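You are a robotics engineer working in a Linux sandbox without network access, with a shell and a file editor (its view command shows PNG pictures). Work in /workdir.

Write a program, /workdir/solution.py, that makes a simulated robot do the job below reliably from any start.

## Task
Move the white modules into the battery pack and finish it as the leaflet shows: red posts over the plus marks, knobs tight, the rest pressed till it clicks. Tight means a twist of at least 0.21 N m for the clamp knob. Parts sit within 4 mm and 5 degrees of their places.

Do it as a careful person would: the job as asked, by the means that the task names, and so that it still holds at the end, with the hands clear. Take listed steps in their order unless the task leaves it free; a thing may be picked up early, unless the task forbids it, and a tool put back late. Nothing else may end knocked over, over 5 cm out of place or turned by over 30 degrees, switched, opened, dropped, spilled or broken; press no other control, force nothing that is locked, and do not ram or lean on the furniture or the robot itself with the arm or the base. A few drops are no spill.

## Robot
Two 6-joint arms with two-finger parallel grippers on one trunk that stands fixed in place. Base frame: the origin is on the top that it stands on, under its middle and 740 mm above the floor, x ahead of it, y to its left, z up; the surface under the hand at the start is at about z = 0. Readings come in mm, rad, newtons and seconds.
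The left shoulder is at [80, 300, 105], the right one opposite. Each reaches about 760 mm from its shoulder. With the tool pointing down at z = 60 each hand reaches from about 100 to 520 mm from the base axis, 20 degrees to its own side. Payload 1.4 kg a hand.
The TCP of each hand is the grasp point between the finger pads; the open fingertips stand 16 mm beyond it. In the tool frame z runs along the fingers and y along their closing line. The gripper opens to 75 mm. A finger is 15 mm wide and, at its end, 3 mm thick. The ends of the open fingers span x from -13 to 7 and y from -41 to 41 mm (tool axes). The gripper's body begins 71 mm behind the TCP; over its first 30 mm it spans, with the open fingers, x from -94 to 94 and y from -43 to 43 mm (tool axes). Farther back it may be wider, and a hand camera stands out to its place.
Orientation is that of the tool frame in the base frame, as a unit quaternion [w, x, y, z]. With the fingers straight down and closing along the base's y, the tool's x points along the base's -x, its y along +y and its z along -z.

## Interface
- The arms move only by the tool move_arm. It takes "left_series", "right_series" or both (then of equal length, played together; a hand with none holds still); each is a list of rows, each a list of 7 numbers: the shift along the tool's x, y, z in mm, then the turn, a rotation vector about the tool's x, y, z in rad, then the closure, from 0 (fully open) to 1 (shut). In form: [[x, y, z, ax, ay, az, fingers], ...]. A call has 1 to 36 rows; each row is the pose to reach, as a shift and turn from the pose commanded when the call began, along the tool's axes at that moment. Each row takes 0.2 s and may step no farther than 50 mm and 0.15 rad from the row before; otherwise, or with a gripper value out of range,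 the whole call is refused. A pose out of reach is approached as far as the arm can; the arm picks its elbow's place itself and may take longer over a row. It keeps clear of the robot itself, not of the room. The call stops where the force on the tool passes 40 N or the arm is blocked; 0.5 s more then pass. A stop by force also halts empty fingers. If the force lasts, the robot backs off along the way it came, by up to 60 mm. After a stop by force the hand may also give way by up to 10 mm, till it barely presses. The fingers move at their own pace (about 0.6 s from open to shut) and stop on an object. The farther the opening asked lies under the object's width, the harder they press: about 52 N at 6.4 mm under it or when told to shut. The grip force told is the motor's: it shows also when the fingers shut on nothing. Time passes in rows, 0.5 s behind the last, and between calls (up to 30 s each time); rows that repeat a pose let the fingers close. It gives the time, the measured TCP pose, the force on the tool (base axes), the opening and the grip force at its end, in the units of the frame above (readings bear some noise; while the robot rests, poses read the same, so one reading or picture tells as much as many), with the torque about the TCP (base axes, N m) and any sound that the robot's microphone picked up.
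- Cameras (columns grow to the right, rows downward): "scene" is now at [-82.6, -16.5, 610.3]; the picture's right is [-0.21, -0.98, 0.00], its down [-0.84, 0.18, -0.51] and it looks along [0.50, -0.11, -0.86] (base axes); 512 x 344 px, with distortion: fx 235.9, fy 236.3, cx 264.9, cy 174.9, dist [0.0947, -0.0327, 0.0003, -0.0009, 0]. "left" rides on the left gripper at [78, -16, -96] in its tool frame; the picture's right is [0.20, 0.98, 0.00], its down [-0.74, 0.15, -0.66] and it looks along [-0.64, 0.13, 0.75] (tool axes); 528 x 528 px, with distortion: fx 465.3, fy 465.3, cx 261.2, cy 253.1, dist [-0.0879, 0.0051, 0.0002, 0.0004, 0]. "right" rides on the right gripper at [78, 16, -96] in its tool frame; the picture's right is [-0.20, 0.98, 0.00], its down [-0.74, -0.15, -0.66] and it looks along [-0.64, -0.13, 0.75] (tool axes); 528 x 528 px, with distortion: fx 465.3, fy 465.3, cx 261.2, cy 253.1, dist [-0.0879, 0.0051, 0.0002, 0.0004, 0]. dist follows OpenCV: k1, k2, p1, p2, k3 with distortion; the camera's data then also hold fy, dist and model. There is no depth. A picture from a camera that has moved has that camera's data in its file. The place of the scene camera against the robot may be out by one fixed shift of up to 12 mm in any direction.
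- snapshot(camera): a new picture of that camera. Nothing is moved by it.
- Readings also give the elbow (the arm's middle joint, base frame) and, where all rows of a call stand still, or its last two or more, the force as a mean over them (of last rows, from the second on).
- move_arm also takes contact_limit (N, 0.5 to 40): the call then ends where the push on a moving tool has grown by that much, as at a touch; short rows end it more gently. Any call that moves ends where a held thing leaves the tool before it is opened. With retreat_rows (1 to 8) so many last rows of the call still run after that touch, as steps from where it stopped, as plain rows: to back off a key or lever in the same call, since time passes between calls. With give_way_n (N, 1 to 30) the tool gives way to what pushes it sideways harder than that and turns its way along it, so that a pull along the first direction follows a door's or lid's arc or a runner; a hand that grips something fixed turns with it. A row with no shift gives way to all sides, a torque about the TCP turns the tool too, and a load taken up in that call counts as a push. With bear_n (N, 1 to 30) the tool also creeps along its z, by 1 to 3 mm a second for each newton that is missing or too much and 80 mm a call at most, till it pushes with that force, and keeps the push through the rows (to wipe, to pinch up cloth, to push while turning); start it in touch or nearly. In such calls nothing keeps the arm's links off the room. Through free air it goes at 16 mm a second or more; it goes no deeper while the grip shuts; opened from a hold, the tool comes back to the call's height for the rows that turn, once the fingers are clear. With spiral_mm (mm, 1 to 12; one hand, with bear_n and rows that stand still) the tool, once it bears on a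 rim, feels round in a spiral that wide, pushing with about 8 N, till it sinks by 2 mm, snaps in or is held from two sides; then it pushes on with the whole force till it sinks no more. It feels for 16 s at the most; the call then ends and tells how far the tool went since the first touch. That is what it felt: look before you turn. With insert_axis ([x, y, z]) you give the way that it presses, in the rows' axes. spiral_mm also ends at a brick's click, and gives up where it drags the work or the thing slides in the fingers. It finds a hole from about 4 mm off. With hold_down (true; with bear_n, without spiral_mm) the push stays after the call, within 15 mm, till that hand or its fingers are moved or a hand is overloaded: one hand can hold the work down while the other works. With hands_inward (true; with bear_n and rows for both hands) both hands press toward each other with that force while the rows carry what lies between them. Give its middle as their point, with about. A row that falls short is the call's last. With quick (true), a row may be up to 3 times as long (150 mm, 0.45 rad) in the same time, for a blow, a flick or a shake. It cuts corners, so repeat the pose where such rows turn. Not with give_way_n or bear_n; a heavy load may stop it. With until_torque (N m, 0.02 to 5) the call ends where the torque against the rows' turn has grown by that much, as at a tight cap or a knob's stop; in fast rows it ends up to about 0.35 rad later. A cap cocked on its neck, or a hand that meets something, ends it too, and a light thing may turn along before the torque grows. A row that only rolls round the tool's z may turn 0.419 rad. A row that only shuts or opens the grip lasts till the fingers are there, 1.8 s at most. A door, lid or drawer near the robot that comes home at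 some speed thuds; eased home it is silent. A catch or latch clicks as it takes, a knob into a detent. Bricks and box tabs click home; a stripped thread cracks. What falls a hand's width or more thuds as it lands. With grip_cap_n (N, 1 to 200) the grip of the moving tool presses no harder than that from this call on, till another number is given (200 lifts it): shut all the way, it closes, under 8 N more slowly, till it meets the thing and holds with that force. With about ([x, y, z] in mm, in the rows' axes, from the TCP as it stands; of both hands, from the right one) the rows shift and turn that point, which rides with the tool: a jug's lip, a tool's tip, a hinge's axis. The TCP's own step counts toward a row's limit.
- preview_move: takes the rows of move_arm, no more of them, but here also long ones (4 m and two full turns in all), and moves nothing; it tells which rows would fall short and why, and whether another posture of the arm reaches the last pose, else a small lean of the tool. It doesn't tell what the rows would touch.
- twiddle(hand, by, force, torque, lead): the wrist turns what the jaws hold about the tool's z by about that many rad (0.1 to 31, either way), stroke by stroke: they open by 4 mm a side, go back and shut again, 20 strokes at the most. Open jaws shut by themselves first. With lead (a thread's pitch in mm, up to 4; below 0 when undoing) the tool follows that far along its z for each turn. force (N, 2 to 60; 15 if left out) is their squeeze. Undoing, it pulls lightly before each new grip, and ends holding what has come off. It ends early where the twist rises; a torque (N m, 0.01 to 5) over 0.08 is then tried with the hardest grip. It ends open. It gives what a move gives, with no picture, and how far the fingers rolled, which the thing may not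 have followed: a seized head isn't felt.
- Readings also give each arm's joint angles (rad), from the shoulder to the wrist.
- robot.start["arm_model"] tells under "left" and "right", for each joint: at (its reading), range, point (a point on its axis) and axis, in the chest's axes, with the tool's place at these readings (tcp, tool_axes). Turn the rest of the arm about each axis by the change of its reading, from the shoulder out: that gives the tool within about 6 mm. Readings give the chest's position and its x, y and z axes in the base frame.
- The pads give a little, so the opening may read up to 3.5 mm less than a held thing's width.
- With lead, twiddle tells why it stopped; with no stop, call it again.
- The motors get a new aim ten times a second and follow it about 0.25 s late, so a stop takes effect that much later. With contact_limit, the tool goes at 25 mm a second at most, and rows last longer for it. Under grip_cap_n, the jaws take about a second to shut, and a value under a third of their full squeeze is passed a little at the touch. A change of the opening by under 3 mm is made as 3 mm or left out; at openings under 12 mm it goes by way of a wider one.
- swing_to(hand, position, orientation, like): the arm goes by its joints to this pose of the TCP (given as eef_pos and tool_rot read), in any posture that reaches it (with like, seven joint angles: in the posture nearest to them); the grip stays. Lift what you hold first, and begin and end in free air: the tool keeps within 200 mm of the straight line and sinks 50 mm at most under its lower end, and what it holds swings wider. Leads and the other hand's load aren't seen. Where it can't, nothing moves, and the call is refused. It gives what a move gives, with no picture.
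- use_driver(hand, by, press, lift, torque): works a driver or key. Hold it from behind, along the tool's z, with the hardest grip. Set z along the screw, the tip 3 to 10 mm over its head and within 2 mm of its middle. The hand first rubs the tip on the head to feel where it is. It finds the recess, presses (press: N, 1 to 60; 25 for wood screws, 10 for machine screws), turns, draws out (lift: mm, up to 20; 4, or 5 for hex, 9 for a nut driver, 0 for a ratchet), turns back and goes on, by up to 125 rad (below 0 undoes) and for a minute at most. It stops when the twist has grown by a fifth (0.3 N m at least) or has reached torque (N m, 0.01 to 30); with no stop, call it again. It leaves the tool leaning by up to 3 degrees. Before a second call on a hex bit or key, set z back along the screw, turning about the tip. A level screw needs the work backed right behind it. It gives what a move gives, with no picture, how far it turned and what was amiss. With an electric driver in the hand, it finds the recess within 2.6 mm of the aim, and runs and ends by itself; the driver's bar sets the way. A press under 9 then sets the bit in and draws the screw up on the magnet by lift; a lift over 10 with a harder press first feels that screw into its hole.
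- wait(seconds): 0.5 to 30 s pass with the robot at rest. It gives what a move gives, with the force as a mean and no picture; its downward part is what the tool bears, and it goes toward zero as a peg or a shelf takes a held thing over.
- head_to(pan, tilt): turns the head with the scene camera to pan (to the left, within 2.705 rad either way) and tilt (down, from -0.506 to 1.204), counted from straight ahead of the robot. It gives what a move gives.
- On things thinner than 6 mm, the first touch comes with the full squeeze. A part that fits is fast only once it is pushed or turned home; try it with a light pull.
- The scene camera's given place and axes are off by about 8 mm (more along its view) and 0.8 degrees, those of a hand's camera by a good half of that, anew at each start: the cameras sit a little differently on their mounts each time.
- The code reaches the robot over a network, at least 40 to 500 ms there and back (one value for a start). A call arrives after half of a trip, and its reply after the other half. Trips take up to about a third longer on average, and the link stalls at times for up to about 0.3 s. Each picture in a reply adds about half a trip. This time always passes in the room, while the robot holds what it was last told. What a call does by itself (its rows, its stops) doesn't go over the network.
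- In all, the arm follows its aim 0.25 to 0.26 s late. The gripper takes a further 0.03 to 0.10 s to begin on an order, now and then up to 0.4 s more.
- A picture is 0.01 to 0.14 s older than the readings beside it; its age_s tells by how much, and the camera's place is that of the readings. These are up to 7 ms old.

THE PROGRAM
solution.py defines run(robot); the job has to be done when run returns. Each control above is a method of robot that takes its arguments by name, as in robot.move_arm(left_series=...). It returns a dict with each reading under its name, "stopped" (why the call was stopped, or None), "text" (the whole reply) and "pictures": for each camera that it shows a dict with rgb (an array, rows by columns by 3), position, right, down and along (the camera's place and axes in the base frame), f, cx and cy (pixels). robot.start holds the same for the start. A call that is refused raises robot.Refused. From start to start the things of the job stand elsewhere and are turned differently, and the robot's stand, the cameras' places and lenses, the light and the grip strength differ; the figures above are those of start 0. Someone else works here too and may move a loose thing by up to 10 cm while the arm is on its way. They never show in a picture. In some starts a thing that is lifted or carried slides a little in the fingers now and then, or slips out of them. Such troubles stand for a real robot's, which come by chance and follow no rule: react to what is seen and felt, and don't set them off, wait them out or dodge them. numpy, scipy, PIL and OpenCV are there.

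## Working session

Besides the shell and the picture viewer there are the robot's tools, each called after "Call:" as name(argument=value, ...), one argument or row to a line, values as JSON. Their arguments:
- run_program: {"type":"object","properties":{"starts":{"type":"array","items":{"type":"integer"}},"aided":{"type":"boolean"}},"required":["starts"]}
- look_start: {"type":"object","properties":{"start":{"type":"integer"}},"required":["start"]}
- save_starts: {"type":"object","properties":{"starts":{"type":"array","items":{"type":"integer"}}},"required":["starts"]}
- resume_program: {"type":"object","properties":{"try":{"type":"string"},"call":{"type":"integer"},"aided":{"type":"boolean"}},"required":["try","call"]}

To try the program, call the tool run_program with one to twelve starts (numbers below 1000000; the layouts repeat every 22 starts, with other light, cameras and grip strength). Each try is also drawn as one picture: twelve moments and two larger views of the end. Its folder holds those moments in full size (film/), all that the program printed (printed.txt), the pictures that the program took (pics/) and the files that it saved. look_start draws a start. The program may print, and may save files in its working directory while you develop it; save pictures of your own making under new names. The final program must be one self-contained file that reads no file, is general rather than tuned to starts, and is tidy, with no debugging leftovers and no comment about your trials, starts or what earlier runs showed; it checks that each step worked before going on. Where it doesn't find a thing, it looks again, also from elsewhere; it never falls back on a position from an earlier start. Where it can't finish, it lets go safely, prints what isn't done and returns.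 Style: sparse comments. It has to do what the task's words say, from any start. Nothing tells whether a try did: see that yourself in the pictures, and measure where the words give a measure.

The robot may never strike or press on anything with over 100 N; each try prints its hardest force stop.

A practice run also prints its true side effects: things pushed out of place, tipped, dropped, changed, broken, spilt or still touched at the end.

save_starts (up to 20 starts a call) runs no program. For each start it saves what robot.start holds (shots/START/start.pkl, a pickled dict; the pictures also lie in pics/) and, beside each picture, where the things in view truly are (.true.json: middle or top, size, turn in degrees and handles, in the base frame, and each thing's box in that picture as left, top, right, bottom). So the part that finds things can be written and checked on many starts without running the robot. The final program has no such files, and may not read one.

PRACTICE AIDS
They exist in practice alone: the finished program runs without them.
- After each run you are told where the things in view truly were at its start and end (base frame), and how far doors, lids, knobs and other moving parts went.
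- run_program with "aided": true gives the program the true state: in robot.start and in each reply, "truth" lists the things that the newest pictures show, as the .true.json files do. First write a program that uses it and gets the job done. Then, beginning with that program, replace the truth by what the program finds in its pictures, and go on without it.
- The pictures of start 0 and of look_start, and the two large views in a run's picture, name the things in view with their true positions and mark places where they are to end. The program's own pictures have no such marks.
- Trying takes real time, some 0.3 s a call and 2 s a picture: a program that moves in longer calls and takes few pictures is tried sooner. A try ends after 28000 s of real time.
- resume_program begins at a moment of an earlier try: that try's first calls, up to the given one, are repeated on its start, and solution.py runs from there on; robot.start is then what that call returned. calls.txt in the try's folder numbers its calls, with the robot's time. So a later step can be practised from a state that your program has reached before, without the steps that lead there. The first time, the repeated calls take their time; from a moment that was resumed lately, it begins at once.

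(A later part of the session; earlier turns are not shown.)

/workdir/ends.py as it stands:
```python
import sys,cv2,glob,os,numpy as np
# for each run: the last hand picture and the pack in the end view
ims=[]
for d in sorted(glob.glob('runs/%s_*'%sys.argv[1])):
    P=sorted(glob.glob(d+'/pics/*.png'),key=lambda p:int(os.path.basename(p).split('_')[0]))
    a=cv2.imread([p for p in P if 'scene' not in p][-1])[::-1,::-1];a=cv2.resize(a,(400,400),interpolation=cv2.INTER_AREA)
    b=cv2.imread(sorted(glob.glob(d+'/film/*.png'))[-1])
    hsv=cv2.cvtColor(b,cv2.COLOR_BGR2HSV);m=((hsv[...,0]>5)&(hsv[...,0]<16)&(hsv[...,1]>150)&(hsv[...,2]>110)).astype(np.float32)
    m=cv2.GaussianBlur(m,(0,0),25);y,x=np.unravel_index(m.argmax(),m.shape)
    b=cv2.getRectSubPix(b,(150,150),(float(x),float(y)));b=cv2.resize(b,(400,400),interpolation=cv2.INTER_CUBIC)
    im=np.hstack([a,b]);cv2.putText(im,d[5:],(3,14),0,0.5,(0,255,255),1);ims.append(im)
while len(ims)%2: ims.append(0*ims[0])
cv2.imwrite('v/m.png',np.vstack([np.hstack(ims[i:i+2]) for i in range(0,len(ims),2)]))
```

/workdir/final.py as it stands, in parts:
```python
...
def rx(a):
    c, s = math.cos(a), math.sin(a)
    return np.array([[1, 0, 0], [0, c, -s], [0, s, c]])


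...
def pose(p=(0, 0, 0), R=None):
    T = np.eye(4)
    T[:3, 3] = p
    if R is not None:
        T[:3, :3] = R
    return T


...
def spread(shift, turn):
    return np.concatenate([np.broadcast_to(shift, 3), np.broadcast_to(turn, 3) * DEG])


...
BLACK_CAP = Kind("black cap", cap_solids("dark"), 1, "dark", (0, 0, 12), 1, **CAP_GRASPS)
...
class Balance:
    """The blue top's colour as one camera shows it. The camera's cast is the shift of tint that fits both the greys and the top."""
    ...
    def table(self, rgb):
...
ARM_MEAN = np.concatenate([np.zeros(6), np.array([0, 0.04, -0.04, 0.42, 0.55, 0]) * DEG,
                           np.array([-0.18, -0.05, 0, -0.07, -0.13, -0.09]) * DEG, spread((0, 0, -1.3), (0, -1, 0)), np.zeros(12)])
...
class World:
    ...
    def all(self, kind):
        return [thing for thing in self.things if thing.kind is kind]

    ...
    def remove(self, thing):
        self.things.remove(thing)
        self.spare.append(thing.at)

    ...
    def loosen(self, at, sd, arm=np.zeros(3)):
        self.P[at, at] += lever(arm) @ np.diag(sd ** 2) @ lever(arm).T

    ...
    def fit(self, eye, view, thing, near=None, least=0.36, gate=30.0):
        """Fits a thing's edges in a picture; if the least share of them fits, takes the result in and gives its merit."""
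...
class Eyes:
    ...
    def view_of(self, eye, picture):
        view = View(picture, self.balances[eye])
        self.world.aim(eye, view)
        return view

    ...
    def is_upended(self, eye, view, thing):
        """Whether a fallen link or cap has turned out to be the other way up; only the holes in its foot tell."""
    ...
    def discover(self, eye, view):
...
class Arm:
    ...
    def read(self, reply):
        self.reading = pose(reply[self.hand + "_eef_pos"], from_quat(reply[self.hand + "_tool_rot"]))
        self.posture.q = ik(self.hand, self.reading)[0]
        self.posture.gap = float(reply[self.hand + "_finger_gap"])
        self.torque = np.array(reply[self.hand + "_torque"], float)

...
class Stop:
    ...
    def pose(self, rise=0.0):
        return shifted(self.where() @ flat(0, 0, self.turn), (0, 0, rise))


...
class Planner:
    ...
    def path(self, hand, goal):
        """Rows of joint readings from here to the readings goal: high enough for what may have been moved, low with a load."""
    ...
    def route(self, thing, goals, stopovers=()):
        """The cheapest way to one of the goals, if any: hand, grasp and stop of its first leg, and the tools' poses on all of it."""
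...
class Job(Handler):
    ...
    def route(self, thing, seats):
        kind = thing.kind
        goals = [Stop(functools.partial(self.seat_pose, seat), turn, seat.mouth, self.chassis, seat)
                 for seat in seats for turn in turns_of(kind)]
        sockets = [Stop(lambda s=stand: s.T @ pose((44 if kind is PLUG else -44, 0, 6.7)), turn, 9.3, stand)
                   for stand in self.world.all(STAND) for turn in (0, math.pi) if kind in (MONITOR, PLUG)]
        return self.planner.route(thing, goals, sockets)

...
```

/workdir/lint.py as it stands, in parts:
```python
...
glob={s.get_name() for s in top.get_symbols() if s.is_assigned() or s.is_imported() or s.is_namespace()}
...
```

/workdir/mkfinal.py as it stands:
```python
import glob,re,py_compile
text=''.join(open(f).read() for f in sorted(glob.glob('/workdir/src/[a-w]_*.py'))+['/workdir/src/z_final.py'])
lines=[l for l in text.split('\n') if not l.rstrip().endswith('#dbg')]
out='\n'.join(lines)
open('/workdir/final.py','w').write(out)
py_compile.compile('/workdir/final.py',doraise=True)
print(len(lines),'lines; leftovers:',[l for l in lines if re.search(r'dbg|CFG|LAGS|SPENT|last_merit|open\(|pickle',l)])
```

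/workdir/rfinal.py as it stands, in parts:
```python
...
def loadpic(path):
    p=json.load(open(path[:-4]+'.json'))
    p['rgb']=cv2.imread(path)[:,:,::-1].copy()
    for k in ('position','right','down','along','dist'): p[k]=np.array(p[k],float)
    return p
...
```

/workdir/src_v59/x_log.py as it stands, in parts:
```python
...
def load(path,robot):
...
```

```bash
cd /workdir; export OMP_NUM_THREADS=1 OPENBLAS_NUM_THREADS=1; python ends.py 061
```

```text
(no output)
```

View /workdir/v/m.png

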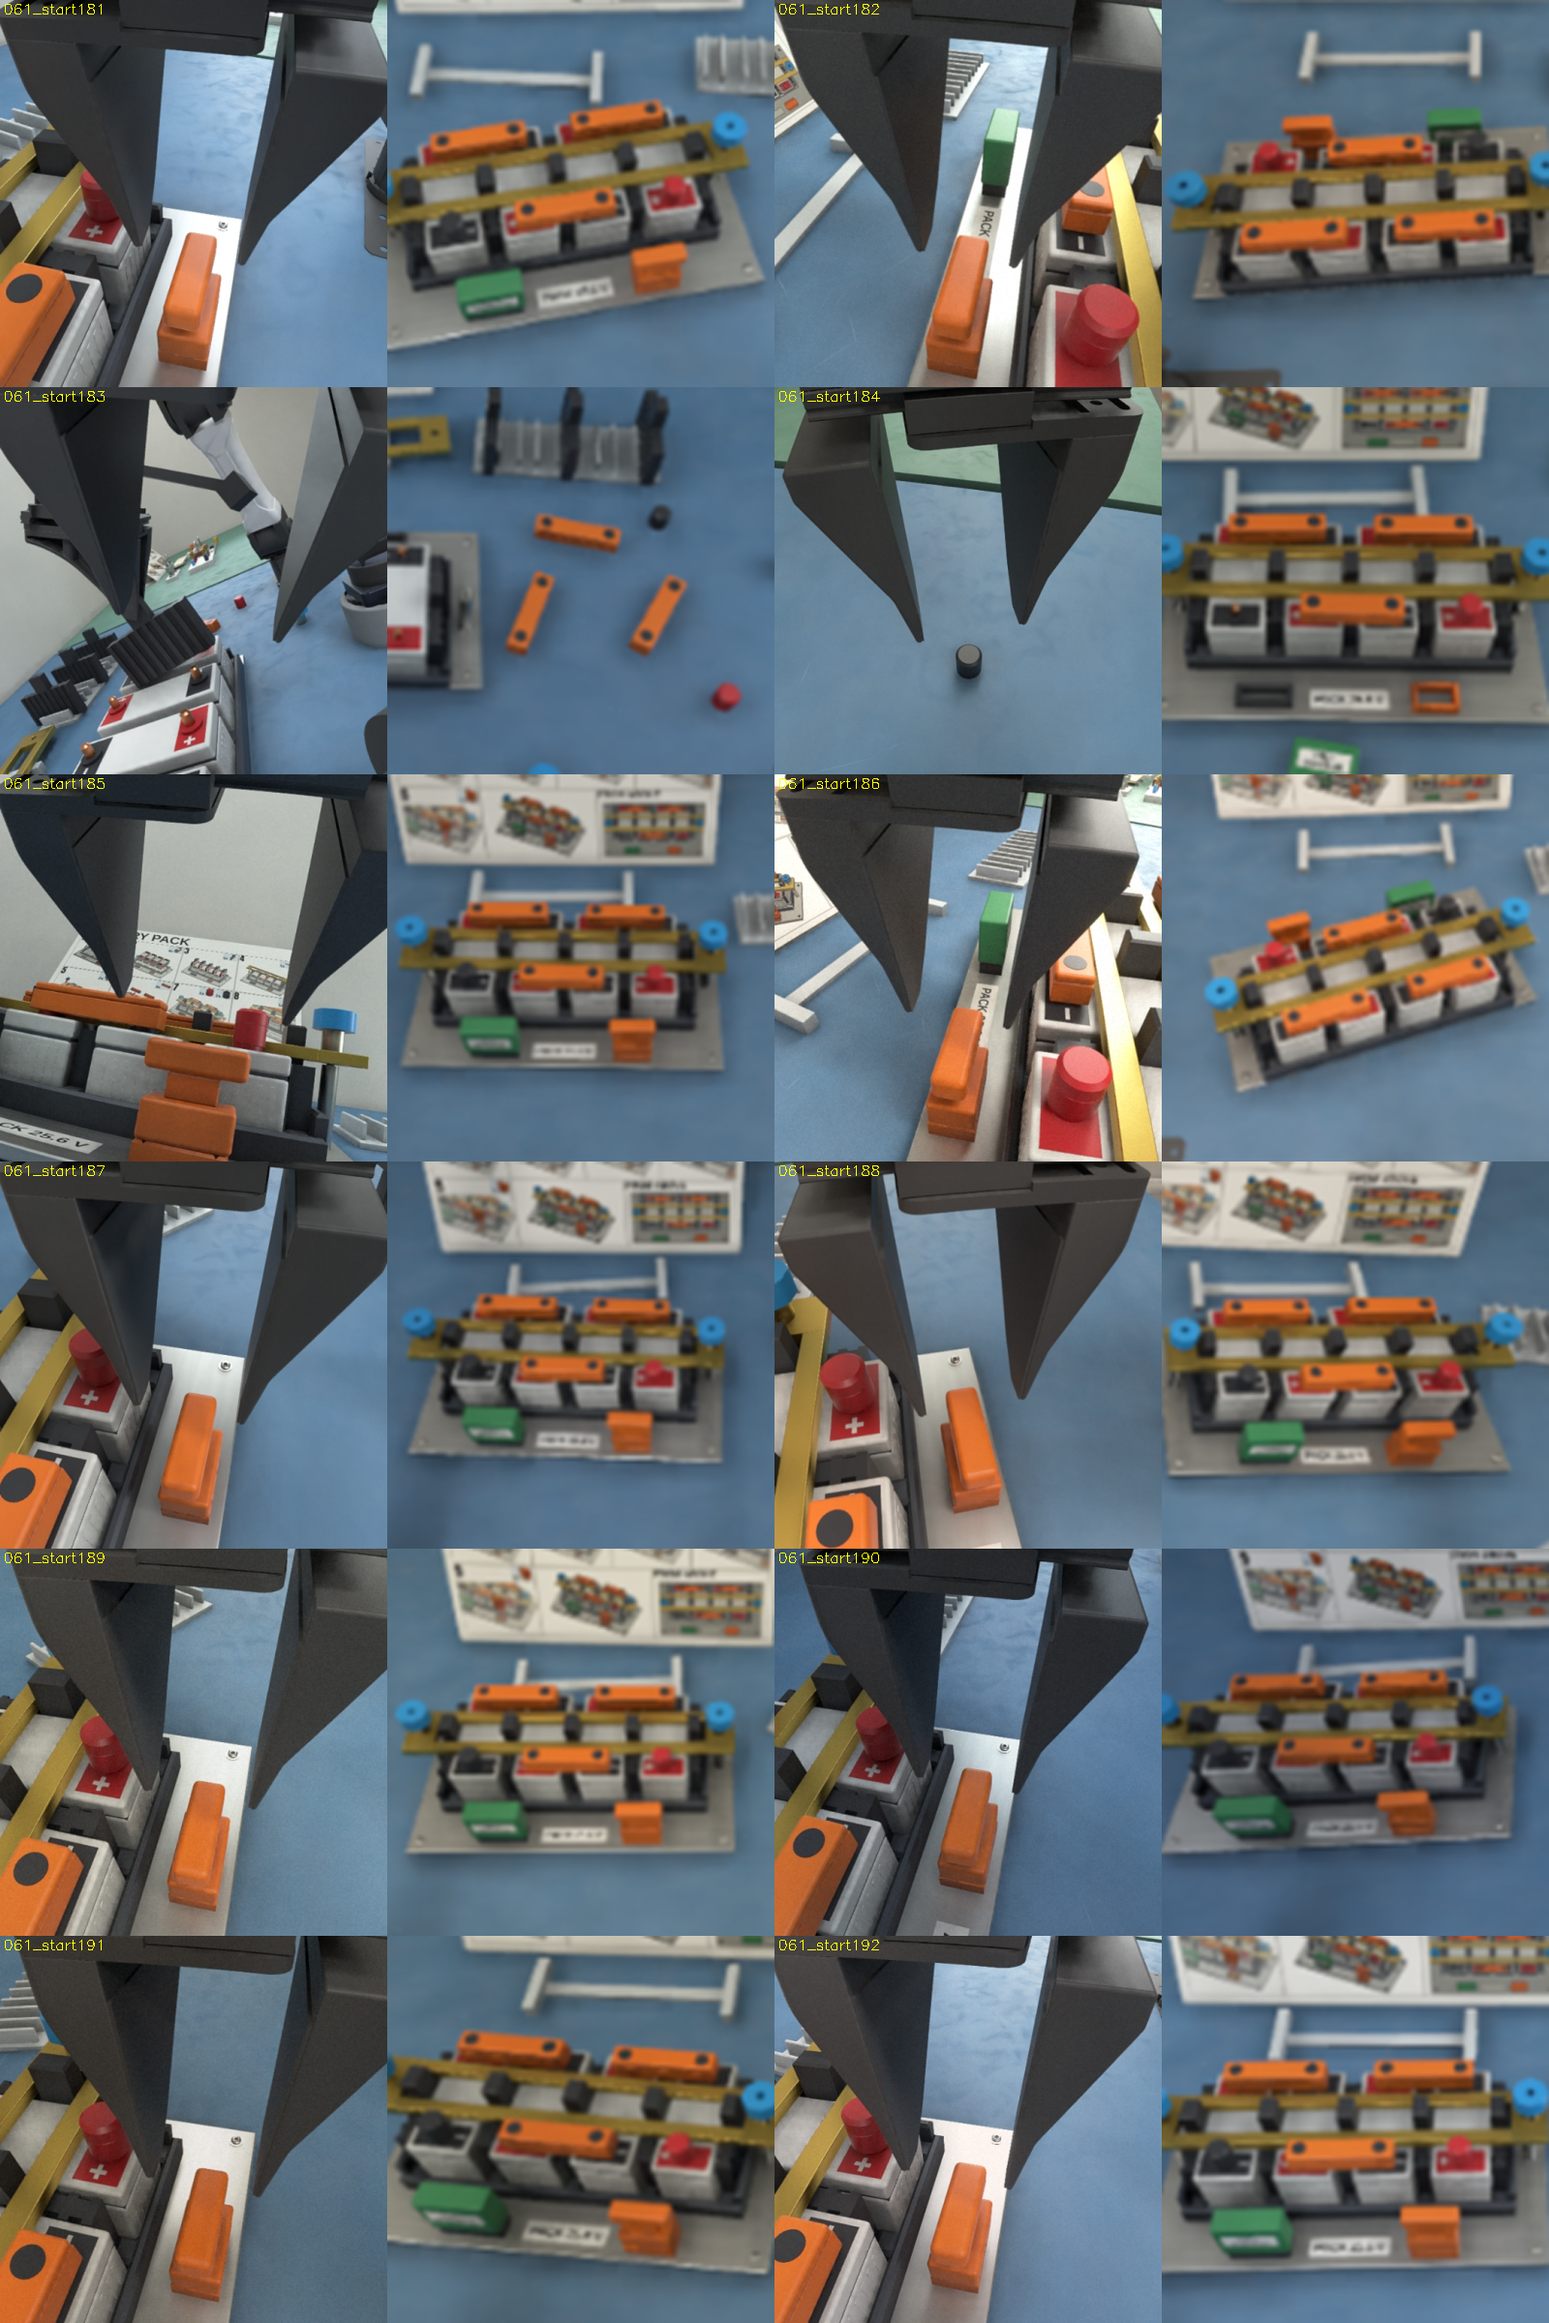

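```bash
cd /workdir; export OMP_NUM_THREADS=1 OPENBLAS_NUM_THREADS=1
cat > t127.py <<'E'
import sys,time
exec(open('devw.py').read())
class Rb:
    class Refused(Exception): pass
def fresh(): return load('runs/058_start162/ck_630.pkl',Rb())
d='runs/061_start184'
P=sorted(glob.glob(d+'/pics/*.png'),key=lambda p:int(os.path.basename(p).split('_')[0]))
C=[int(l.split()[0]) for l in open(d+'/calls.txt') if 'snapshot' in l];pic=dict(zip(C,P[-len(C):]))
for c in (375,377,637,639,682):
    job=fresh();E=job.eyes;W=job.world;W.remove(W.all(BLACK_CAP)[0]);E.lost={BLACK_CAP};E.balances['right']=Balance()
    W.x[W.at['right']]=ARM_MEAN
    for k in [k for k in C if 'right' in pic[k]][:14]: E.balances['right'].table(loadpic(pic[k])['rgb'])
    W.arms['right'].gap=48
    v=E.view_of('right',loadpic(pic[c]))
    for t in E.discover('right',v):
        t.T=t.T@pose(2*t.shape.middle,rx(math.pi));t.fallen=True
        W.loosen(t.at,spread(1,1));ok=W.fit('right',v,t)
        print(c,t,'fit',ok,'up %.2f'%t.T[2,2],'upended',E.is_upended('right',v,t),t.votes,'up %.2f'%t.T[2,2], job.route(t,job.steps[6]) is not None)
E
python mkfinal.py; python lint.py | grep -v "unused local"; diff final_v59.py final.py
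(timeout 200 python t127.py > t127.out 2>&1 &) ; timeout 250 python rfinal.py runs/061_start181 181 2>&1 | tail -5; cat t127.out
```

```text
2893 lines; leftovers: []
unused globals ['run']
attrs stored never read []
methods never used []
read never stored ['Refused', 'as_matrix', 'as_quat', 'as_rotvec', 'cached_property', 'choice', 'default_rng', 'from_euler', 'from_matrix', 'from_quat', 'from_rotvec', 'grasp', 'head_to', 'integers', 'islice', 'lru_cache', 'namedtuple', 'partial', 'product', 'reduceat', 'snapshot', 'start', 'stop', 'suppress', 'tools', 'uniform', 'vertices']
comments:
124 # Arm kinematics. Joints: pan, shoulder, elbow, wrist pitch, wrist yaw, roll; signs as for the right arm.
222 # Shapes: unions of convex solids, each lofted through rings of corners.
224 # name: hue (deg), its half width, least and most saturation, least and most brightness (the table's is 1)
407 # The robot. A finger, in the tool's frame: height, least and greatest x, inner and outer face.
422 # The room that the robot itself keeps clear: balls about the hand (centre, radius), and rods (ends, radius).
452 # The parts, upright, with the origin in the middle of the foot.
658 # Pictures, and the edges that a shape shows in them.
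873 # What is believed about the arms' errors, the cameras and the things: one Kalman filter.
1161 # Finding things in a picture by their colours.
1616 # Driving an arm: its joints are soft and stick, so each is led by what it is expected to trail.
1825 # Planning: room for the arm, paths, and the grasps and stopovers that bring a part to its place.
2181 # Both arms and the cameras together: getting about, and finding what is on the table.
2311 # Picking a part up and setting it down.
2555 # The job: the leaflet's steps, in their order.
prints:
2862                 print("Mishap:", trouble)
2883         print("Not done: " + ", ".join(left) if left else "The pack is finished.")
2891         print("Stopped:", error)
longest 156
196c196
<     return q, np.minimum(np.minimum(q - Q_LOW, Q_HIGH - q).min(-1), stretch)
---
>     return q, np.minimum(np.minimum(q - Q_LOW, Q_HIGH - q).min(-1), np.minimum(stretch, (np.hypot(x, y) - 40) / 300))
628c628,629
<                   rightings=steep([(2 * s, 0, 14) for s in BOTH], Y, 20, 41, 104) + steep([(0, 0, 7)], Y, 20, 111, 180))
---
>                   rightings=steep([(2 * s, 0, 14) for s in BOTH], Y, 20, 41, 104) + steep([(0, 0, 7)], Y, 20, 111, 180) +
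>                   pinches((-3, 0, 4), Y, 20, (-138, 130), cost=1.0))
2518,2519c2519
<         hand, world = thing.hand, self.world
<         arm = self.take_up(hand)
---
>         hand, arm, world = thing.hand, self.arms[thing.hand], self.world
2533c2533
<         arm.move(self.backed_off(hand, arm.tool, top_of(thing) - apply(arm.tool, (0, 0, 16))[2] + 25), 10)
---
>         self.take_up(hand).move(self.backed_off(hand, arm.tool, top_of(thing) - apply(arm.tool, (0, 0, 16))[2] + 25), 10)
2837c2837,2838
<             if thing not in self.look_at(thing.T[:3, 3], 260):
---
>             thing.setbacks += 1
>             if thing.setbacks > 1 or thing not in self.look_at(thing.T[:3, 3], 260):
2839c2840
<         raise Missing(f"no {kind.name} was found within reach")
---
>         raise (Trouble if loose else Missing)(f"no {kind.name} was found within reach")
                    ~^^^^^^^^^^^^^^^^^^^^^^^^^^^^^^
  File "/workdir/rfinal.py", line 12, in __init__
    s.calls=pickle.load(open(d+'/log.pkl','rb'))[1];s.n=0
                        ~~~~^^^^^^^^^^^^^^^^^^^
FileNotFoundError: [Errno 2] No such file or directory: 'runs/061_start181/log.pkl'
```

```bash
cd /workdir; export OMP_NUM_THREADS=1 OPENBLAS_NUM_THREADS=1; (timeout 250 python rfinal.py runs/058_start157 157 > rf.out 2>&1 &); sed -n 27,210p src/g_arm.py; sleep 15; cat t127.out
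```

```text
class Lag:
    """Learns how far each joint rests short of its command, by its load and the way it moved last."""

    def __init__(self):
        self.x = np.zeros((6, 6))
        self.x[:, 2] = np.array([0.45, 0.9, 1.1, 1.35, 1.05, 0.75]) * DEG
        self.x[1:3, 3] = 0.02 * DEG
        sd = np.column_stack([np.full(6, 0.25), 3 / STIFFNESS, [0.15, 0.35, 0.35, 0.35, 0.3, 0.25], 3 / STIFFNESS,
                              np.full(6, 0.1), np.full(6, 0.08)]) * DEG
        self.local = sd[:, 4:]
        self.P = np.array([np.diag(row ** 2) for row in sd])
        self.at = np.zeros(6)

    @staticmethod
    def terms(weight, way):
        return np.column_stack([np.ones(6), weight, way, way * np.abs(weight), np.ones(6), way])

    def expected(self, weight, way):
        return np.sum(self.x * self.terms(weight, way), axis=1)

    def learn(self, q, weight, way, lag, noise):
        keep, self.at = math.exp(-np.abs(q - self.at).max() / 0.6 - 0.02), q
        fade = np.array([1, 1, 1, 1, keep, keep])
        self.x *= fade
        self.P *= np.outer(fade, fade)
        self.P[:, [4, 5], [4, 5]] += self.local ** 2 * (1 - keep ** 2)
        for j in np.flatnonzero(way):
            h = self.terms(weight, way)[j]
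            gain, miss = self.P[j] @ h, lag[j] - h @ self.x[j]
            variance = h @ gain + noise[j]
            variance *= max(1.0, abs(miss) / (2 * math.sqrt(variance)))
            self.x[j] += gain * miss / variance
            self.P[j] -= np.outer(gain, gain) / variance


def eased(count):
    t = np.arange(1, count + 1) / count
    return t * t * (3 - 2 * t)


def ways_along(path):
    """The way in which each joint is to be led in each row of a path, and how far it goes after its last turn."""
    way, extreme, turn, ways = np.zeros(6), path[0], path[0], []
    for q in list(path[2:]) + [path[-1]]:
        moved = q - extreme
        turning = (np.abs(moved) > 0.06 * DEG) & (np.sign(moved) != way)
        way, turn = np.where(turning, np.sign(moved), way), np.where(turning, extreme, turn)
        extreme = np.where(moved * way > 0, q, extreme)
        ways.append(way)
    return np.array(ways), np.where(turn == path[0], np.inf, np.abs(extreme - turn))


class Arm:
    def __init__(self, robot, world, hand):
        self.robot, self.world, self.hand = robot, world, hand
        self.posture, self.lag = world.arms[hand], Lag()
        self.closure, self.push, self.push_at = 0.0, 0.0, np.zeros(3)
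        self.sounds, self.other, self.adrift = [], None, False
        self.read(robot.start)
        self.command = self.reading

    def read(self, reply):
        self.reading = pose(reply[self.hand + "_eef_pos"], from_quat(reply[self.hand + "_tool_rot"]))
        self.posture.q = ik(self.hand, self.reading)[0]
        self.posture.gap = float(reply[self.hand + "_finger_gap"])
        self.torque = np.array(reply[self.hand + "_torque"], float)

    def call(self, name, **arguments):
        reply = getattr(self.robot, name)(**arguments)
        self.read(reply)
        self.other.read(reply)
        if reply.get("heard"):
            self.sounds.append(str(reply["heard"]))
        for arm in (self, self.other) if reply.get("stopped") else ():
            arm.command, arm.adrift = arm.reading, True
        return reply

    def heard(self, *words):
        return any(word in sound for sound in self.sounds for word in words)

    @property
    def tool(self):
        return self.world.tool(self.hand)

    def anchor(self):
        """Makes the commanded pose a known one; a stop of either arm leaves it unknown."""
        self.push, self.posture.push = 0.0, np.zeros(6)
        T = fk(self.hand, self.led(self.posture.q, np.zeros(6), 0.0)[0])
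        self.adrift = True
        with contextlib.suppress(self.robot.Refused):
            if not self.call("swing_to", hand=self.hand, position=T[:3, 3].tolist(), orientation=to_quat(T[:3, :3]),
                             like=joints_as_read(self.hand, self.posture.q))["stopped"]:
                self.command, self.adrift = T, False

    def led(self, q, way, push):
        """The command under which the joints rest at q, pushing down with that force."""
        frames = chain(self.hand, q)
        own, weight = own_weight(frames), self.posture.weight(frames)
        exerted = torque_of(frames, apply(frames[-1], self.push_at), np.array([0, 0, -push]))
        return q + self.lag.expected(weight, way) + (exerted + own - weight) / STIFFNESS, weight, exerted

    def send(self, commands, **limits):
        """Gives True where one of the limits has ended the move."""
        poses = [self.command]
        for target in commands:
            T = fk(self.hand, within_limits(target, 0.005))
            parts = int(max(np.linalg.norm(T[:3, 3] - poses[-1][:3, 3]) / 46, angle_between(T, poses[-1]) / 0.135)) + 1
            poses += [blend(poses[-1], T, k / parts) for k in range(1, parts + 1)]
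        for first in range(1, len(poses), 36):
            steps = [inv(self.command) @ T for T in poses[first:first + 36]]
            rows = [[*D[:3, 3].tolist(), *rotvec(D[:3, :3]).tolist(), self.closure] for D in steps]
            reply = self.call("move_arm", **{self.hand + "_series": rows}, **limits)
            short = any("out of reach" in key for key in reply)
            if reply["stopped"] or short:
                self.command = self.reading
                self.anchor()
            else:
                self.command = poses[first:first + 36][-1]
            if reply["stopped"] and limits:
                return True
            if reply["stopped"]:
                raise (Slip if "left the tool" in reply["stopped"] else Trouble)(reply["stopped"].split(";")[0])
            if any("leant on" in key for key in reply):
                raise Trouble(f"the {self.hand} arm touches something")
            if short and first + 36 < len(poses):
                raise Trouble(f"the {self.hand} arm falls short")
        return False

    def follow(self, path, push=0.0, touching=False, **limits):
        """Takes the joints through a path of readings, while the downward push goes over to that force."""
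        if self.adrift and not self.push:
            self.anchor()
        count = max(len(path), math.ceil(abs(push - self.push) / 4))
        path = np.array([self.posture.q] + list(path) + [path[-1]] * (count - len(path) + 2))
        pushes = self.push + (push - self.push) * np.minimum(np.arange(1, len(path)) / count, 1)
        ways, run = ways_along(path)
        commands = [self.led(q, way, force)[0] + LEAD * step
                    for q, way, force, step in zip(path[1:], ways, pushes, np.diff(path, axis=0))]
        resting, weight, exerted = self.led(path[-1], np.zeros(6), push)
        touching = touching or push or self.push
        self.push, self.posture.push = push, exerted
        if self.send(commands + ([] if push else [resting]), **limits):
            return True
        self.posture.way = np.where(ways[-1] != 0, ways[-1], self.posture.way)
        if not touching:
            if np.linalg.norm(fk(self.hand, path[-1])[:3, 3] - self.reading[:3, 3]) > 22:
                self.relax()
                raise Trouble(f"the {self.hand} arm is held up")
            LAGS.append((self.hand, self.posture.held and (self.posture.held.kind.name, apply(self.posture.held.T, self.posture.held.shape.middle)), path[-1], self.posture.q, ways[-1], run, self.led(path[-1], ways[-1], 0)[0], len(path))) #dbg
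            inverse = np.linalg.pinv(jacobian(chain(self.hand, path[-1])))
            lag = self.lag.expected(weight, ways[-1]) + path[-1] - self.posture.q
            self.lag.learn(path[-1], weight, ways[-1] * (run > 0.5 * DEG), lag, inverse ** 2 @ AIM_NOISE ** 2 + (0.05 * DEG) ** 2)
        return False

    def joints_for(self, T):
        return self.world.joints_for(self.hand, T, self.posture.way)

    def line(self, A, B, step=20.0):
        count = math.ceil(1.5 * max(np.linalg.norm(B[:3, 3] - A[:3, 3]) / step, angle_between(A, B) / 0.08))
        return [self.joints_for(blend(A, B, s)) for s in eased(max(count, 3))]

    def move(self, T, step=20.0, **how):
        return self.follow(self.line(self.tool, T, step), **how)

    def miss(self, T, points):
        """How far points that ride with the tool are from their places at pose T; height counts for less."""
        return float(np.linalg.norm((apply(self.tool, points) - apply(T, points)) * (1, 1, 0.5), axis=1).max())

    def settle(self, T, points, within, tries=5):
        for attempt in range(tries):
            if self.miss(T, points) < within * (1 + 0.15 * attempt):
                break
            self.move(T, 10)
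        return self.miss(T, points)

    def relax(self):
        self.follow([self.posture.q], touching=True)

    def holds(self, width):
        return self.closure == 1 and -5 < self.posture.gap - width < 4.5

    def grip(self, gap):
        self.closure = float(np.clip(1 - gap / FULL_GAP, 0, 1))
        self.call("move_arm", **{self.hand + "_series": [[0.0] * 6 + [self.closure]]})
holes facing -0.90 light 1.05 tint 0.01 0.01 votes -0.90
375 black cap fit 0.7232214775040204 up -1.00 upended True 0.9038963381815003 up 1.00 True
377 black cap fit 0.703579445680703 up -1.00 upended False 0 up -1.00 True
holes facing -0.50 light 1.04 tint 0.03 0.05 votes -0.50
637 black cap fit 0.755866723429685 up -1.00 upended True 0.4978716942739868 up 1.00 True
holes facing -0.43 light 1.02 tint 0.03 0.03 votes -0.43
639 black cap fit 0.7169130524357457 up -1.00 upended True 0.4347342264551203 up 1.00 True
holes facing -0.86 light 0.99 tint 0.02 0.02 votes -0.86
682 black cap fit 0.7266257405672458 up -1.00 upended True 0.8644161990743813 up 1.00 True
```

```bash
cd /workdir; for i in $(seq 1 40); do pgrep -f rfinal.py >/dev/null || break; sleep 4; done; tail -8 rf.out; cp final.py final_v60.py; rm -rf src_v60; cp -r src src_v60; cp final.py solution.py; python -m py_compile solution.py; cmp solution.py final_v60.py
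```

```text
DIVERGED at 367 of 835 snapshot move_arm
367 835 86s
```

```bash
cd /workdir; cat rfinal.py; sed -n 350,372p runs/058_start157/calls.txt | cut -c1-110; grep -n "put clamp frame" -A14 runs/058_start157/printed.txt | cut -c1-160 | head -30
```

```text
import sys,pickle,glob,os,json,time,cv2,numpy as np
import final
def loadpic(path):
    p=json.load(open(path[:-4]+'.json'))
    p['rgb']=cv2.imread(path)[:,:,::-1].copy()
    for k in ('position','right','down','along','dist'): p[k]=np.array(p[k],float)
    return p
class Done(BaseException): pass
class R:
    class Refused(Exception): pass
    def __init__(s,d,st):
        s.calls=pickle.load(open(d+'/log.pkl','rb'))[1];s.n=0
        s.start=pickle.load(open('shots/%d/start.pkl'%st,'rb'))
        P=sorted(glob.glob(d+'/pics/*.png'),key=lambda p:int(os.path.basename(p).split('_')[0]))
        S=[i+1 for i,c in enumerate(s.calls) if c[0]=='snapshot'];s.pics=dict(zip(S,P[-len(S):]))
    def __getattr__(s,name):
        if name.startswith('__'): raise AttributeError(name)
        def f(**kw):
            c=s.calls[s.n];s.n+=1
            if c[0]!=name: print('DIVERGED at',s.n,'of',len(s.calls),c[0],name);raise Done()
            r=dict(c[2])
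            if name=='snapshot': r['pictures']={c[1]['camera']:loadpic(s.pics[s.n])}
            return r
        return f
t=time.time();r=R(sys.argv[1],int(sys.argv[2]))
try: final.run(r)
except Done: pass
print(r.n,len(r.calls),'%.0fs'%(time.time()-t))
350 783.0 s snapshot
351 784.1 s snapshot
352 786.5 s move_arm
353 788.4 s move_arm
354 788.6 s snapshot
355 789.6 s snapshot
356 792.0 s move_arm
357 793.9 s move_arm
358 795.8 s move_arm
359 797.6 s move_arm
360 799.5 s move_arm
361 801.6 s move_arm
362 803.1 s move_arm
363 808.8 s move_arm
364 810.5 s move_arm
365 811.5 s move_arm
366 813.8 s move_arm
367 814.0 s snapshot
368 820.9 s move_arm
369 821.0 s snapshot
370 823.2 s move_arm
371 823.3 s snapshot
372 825.5 s move_arm
```

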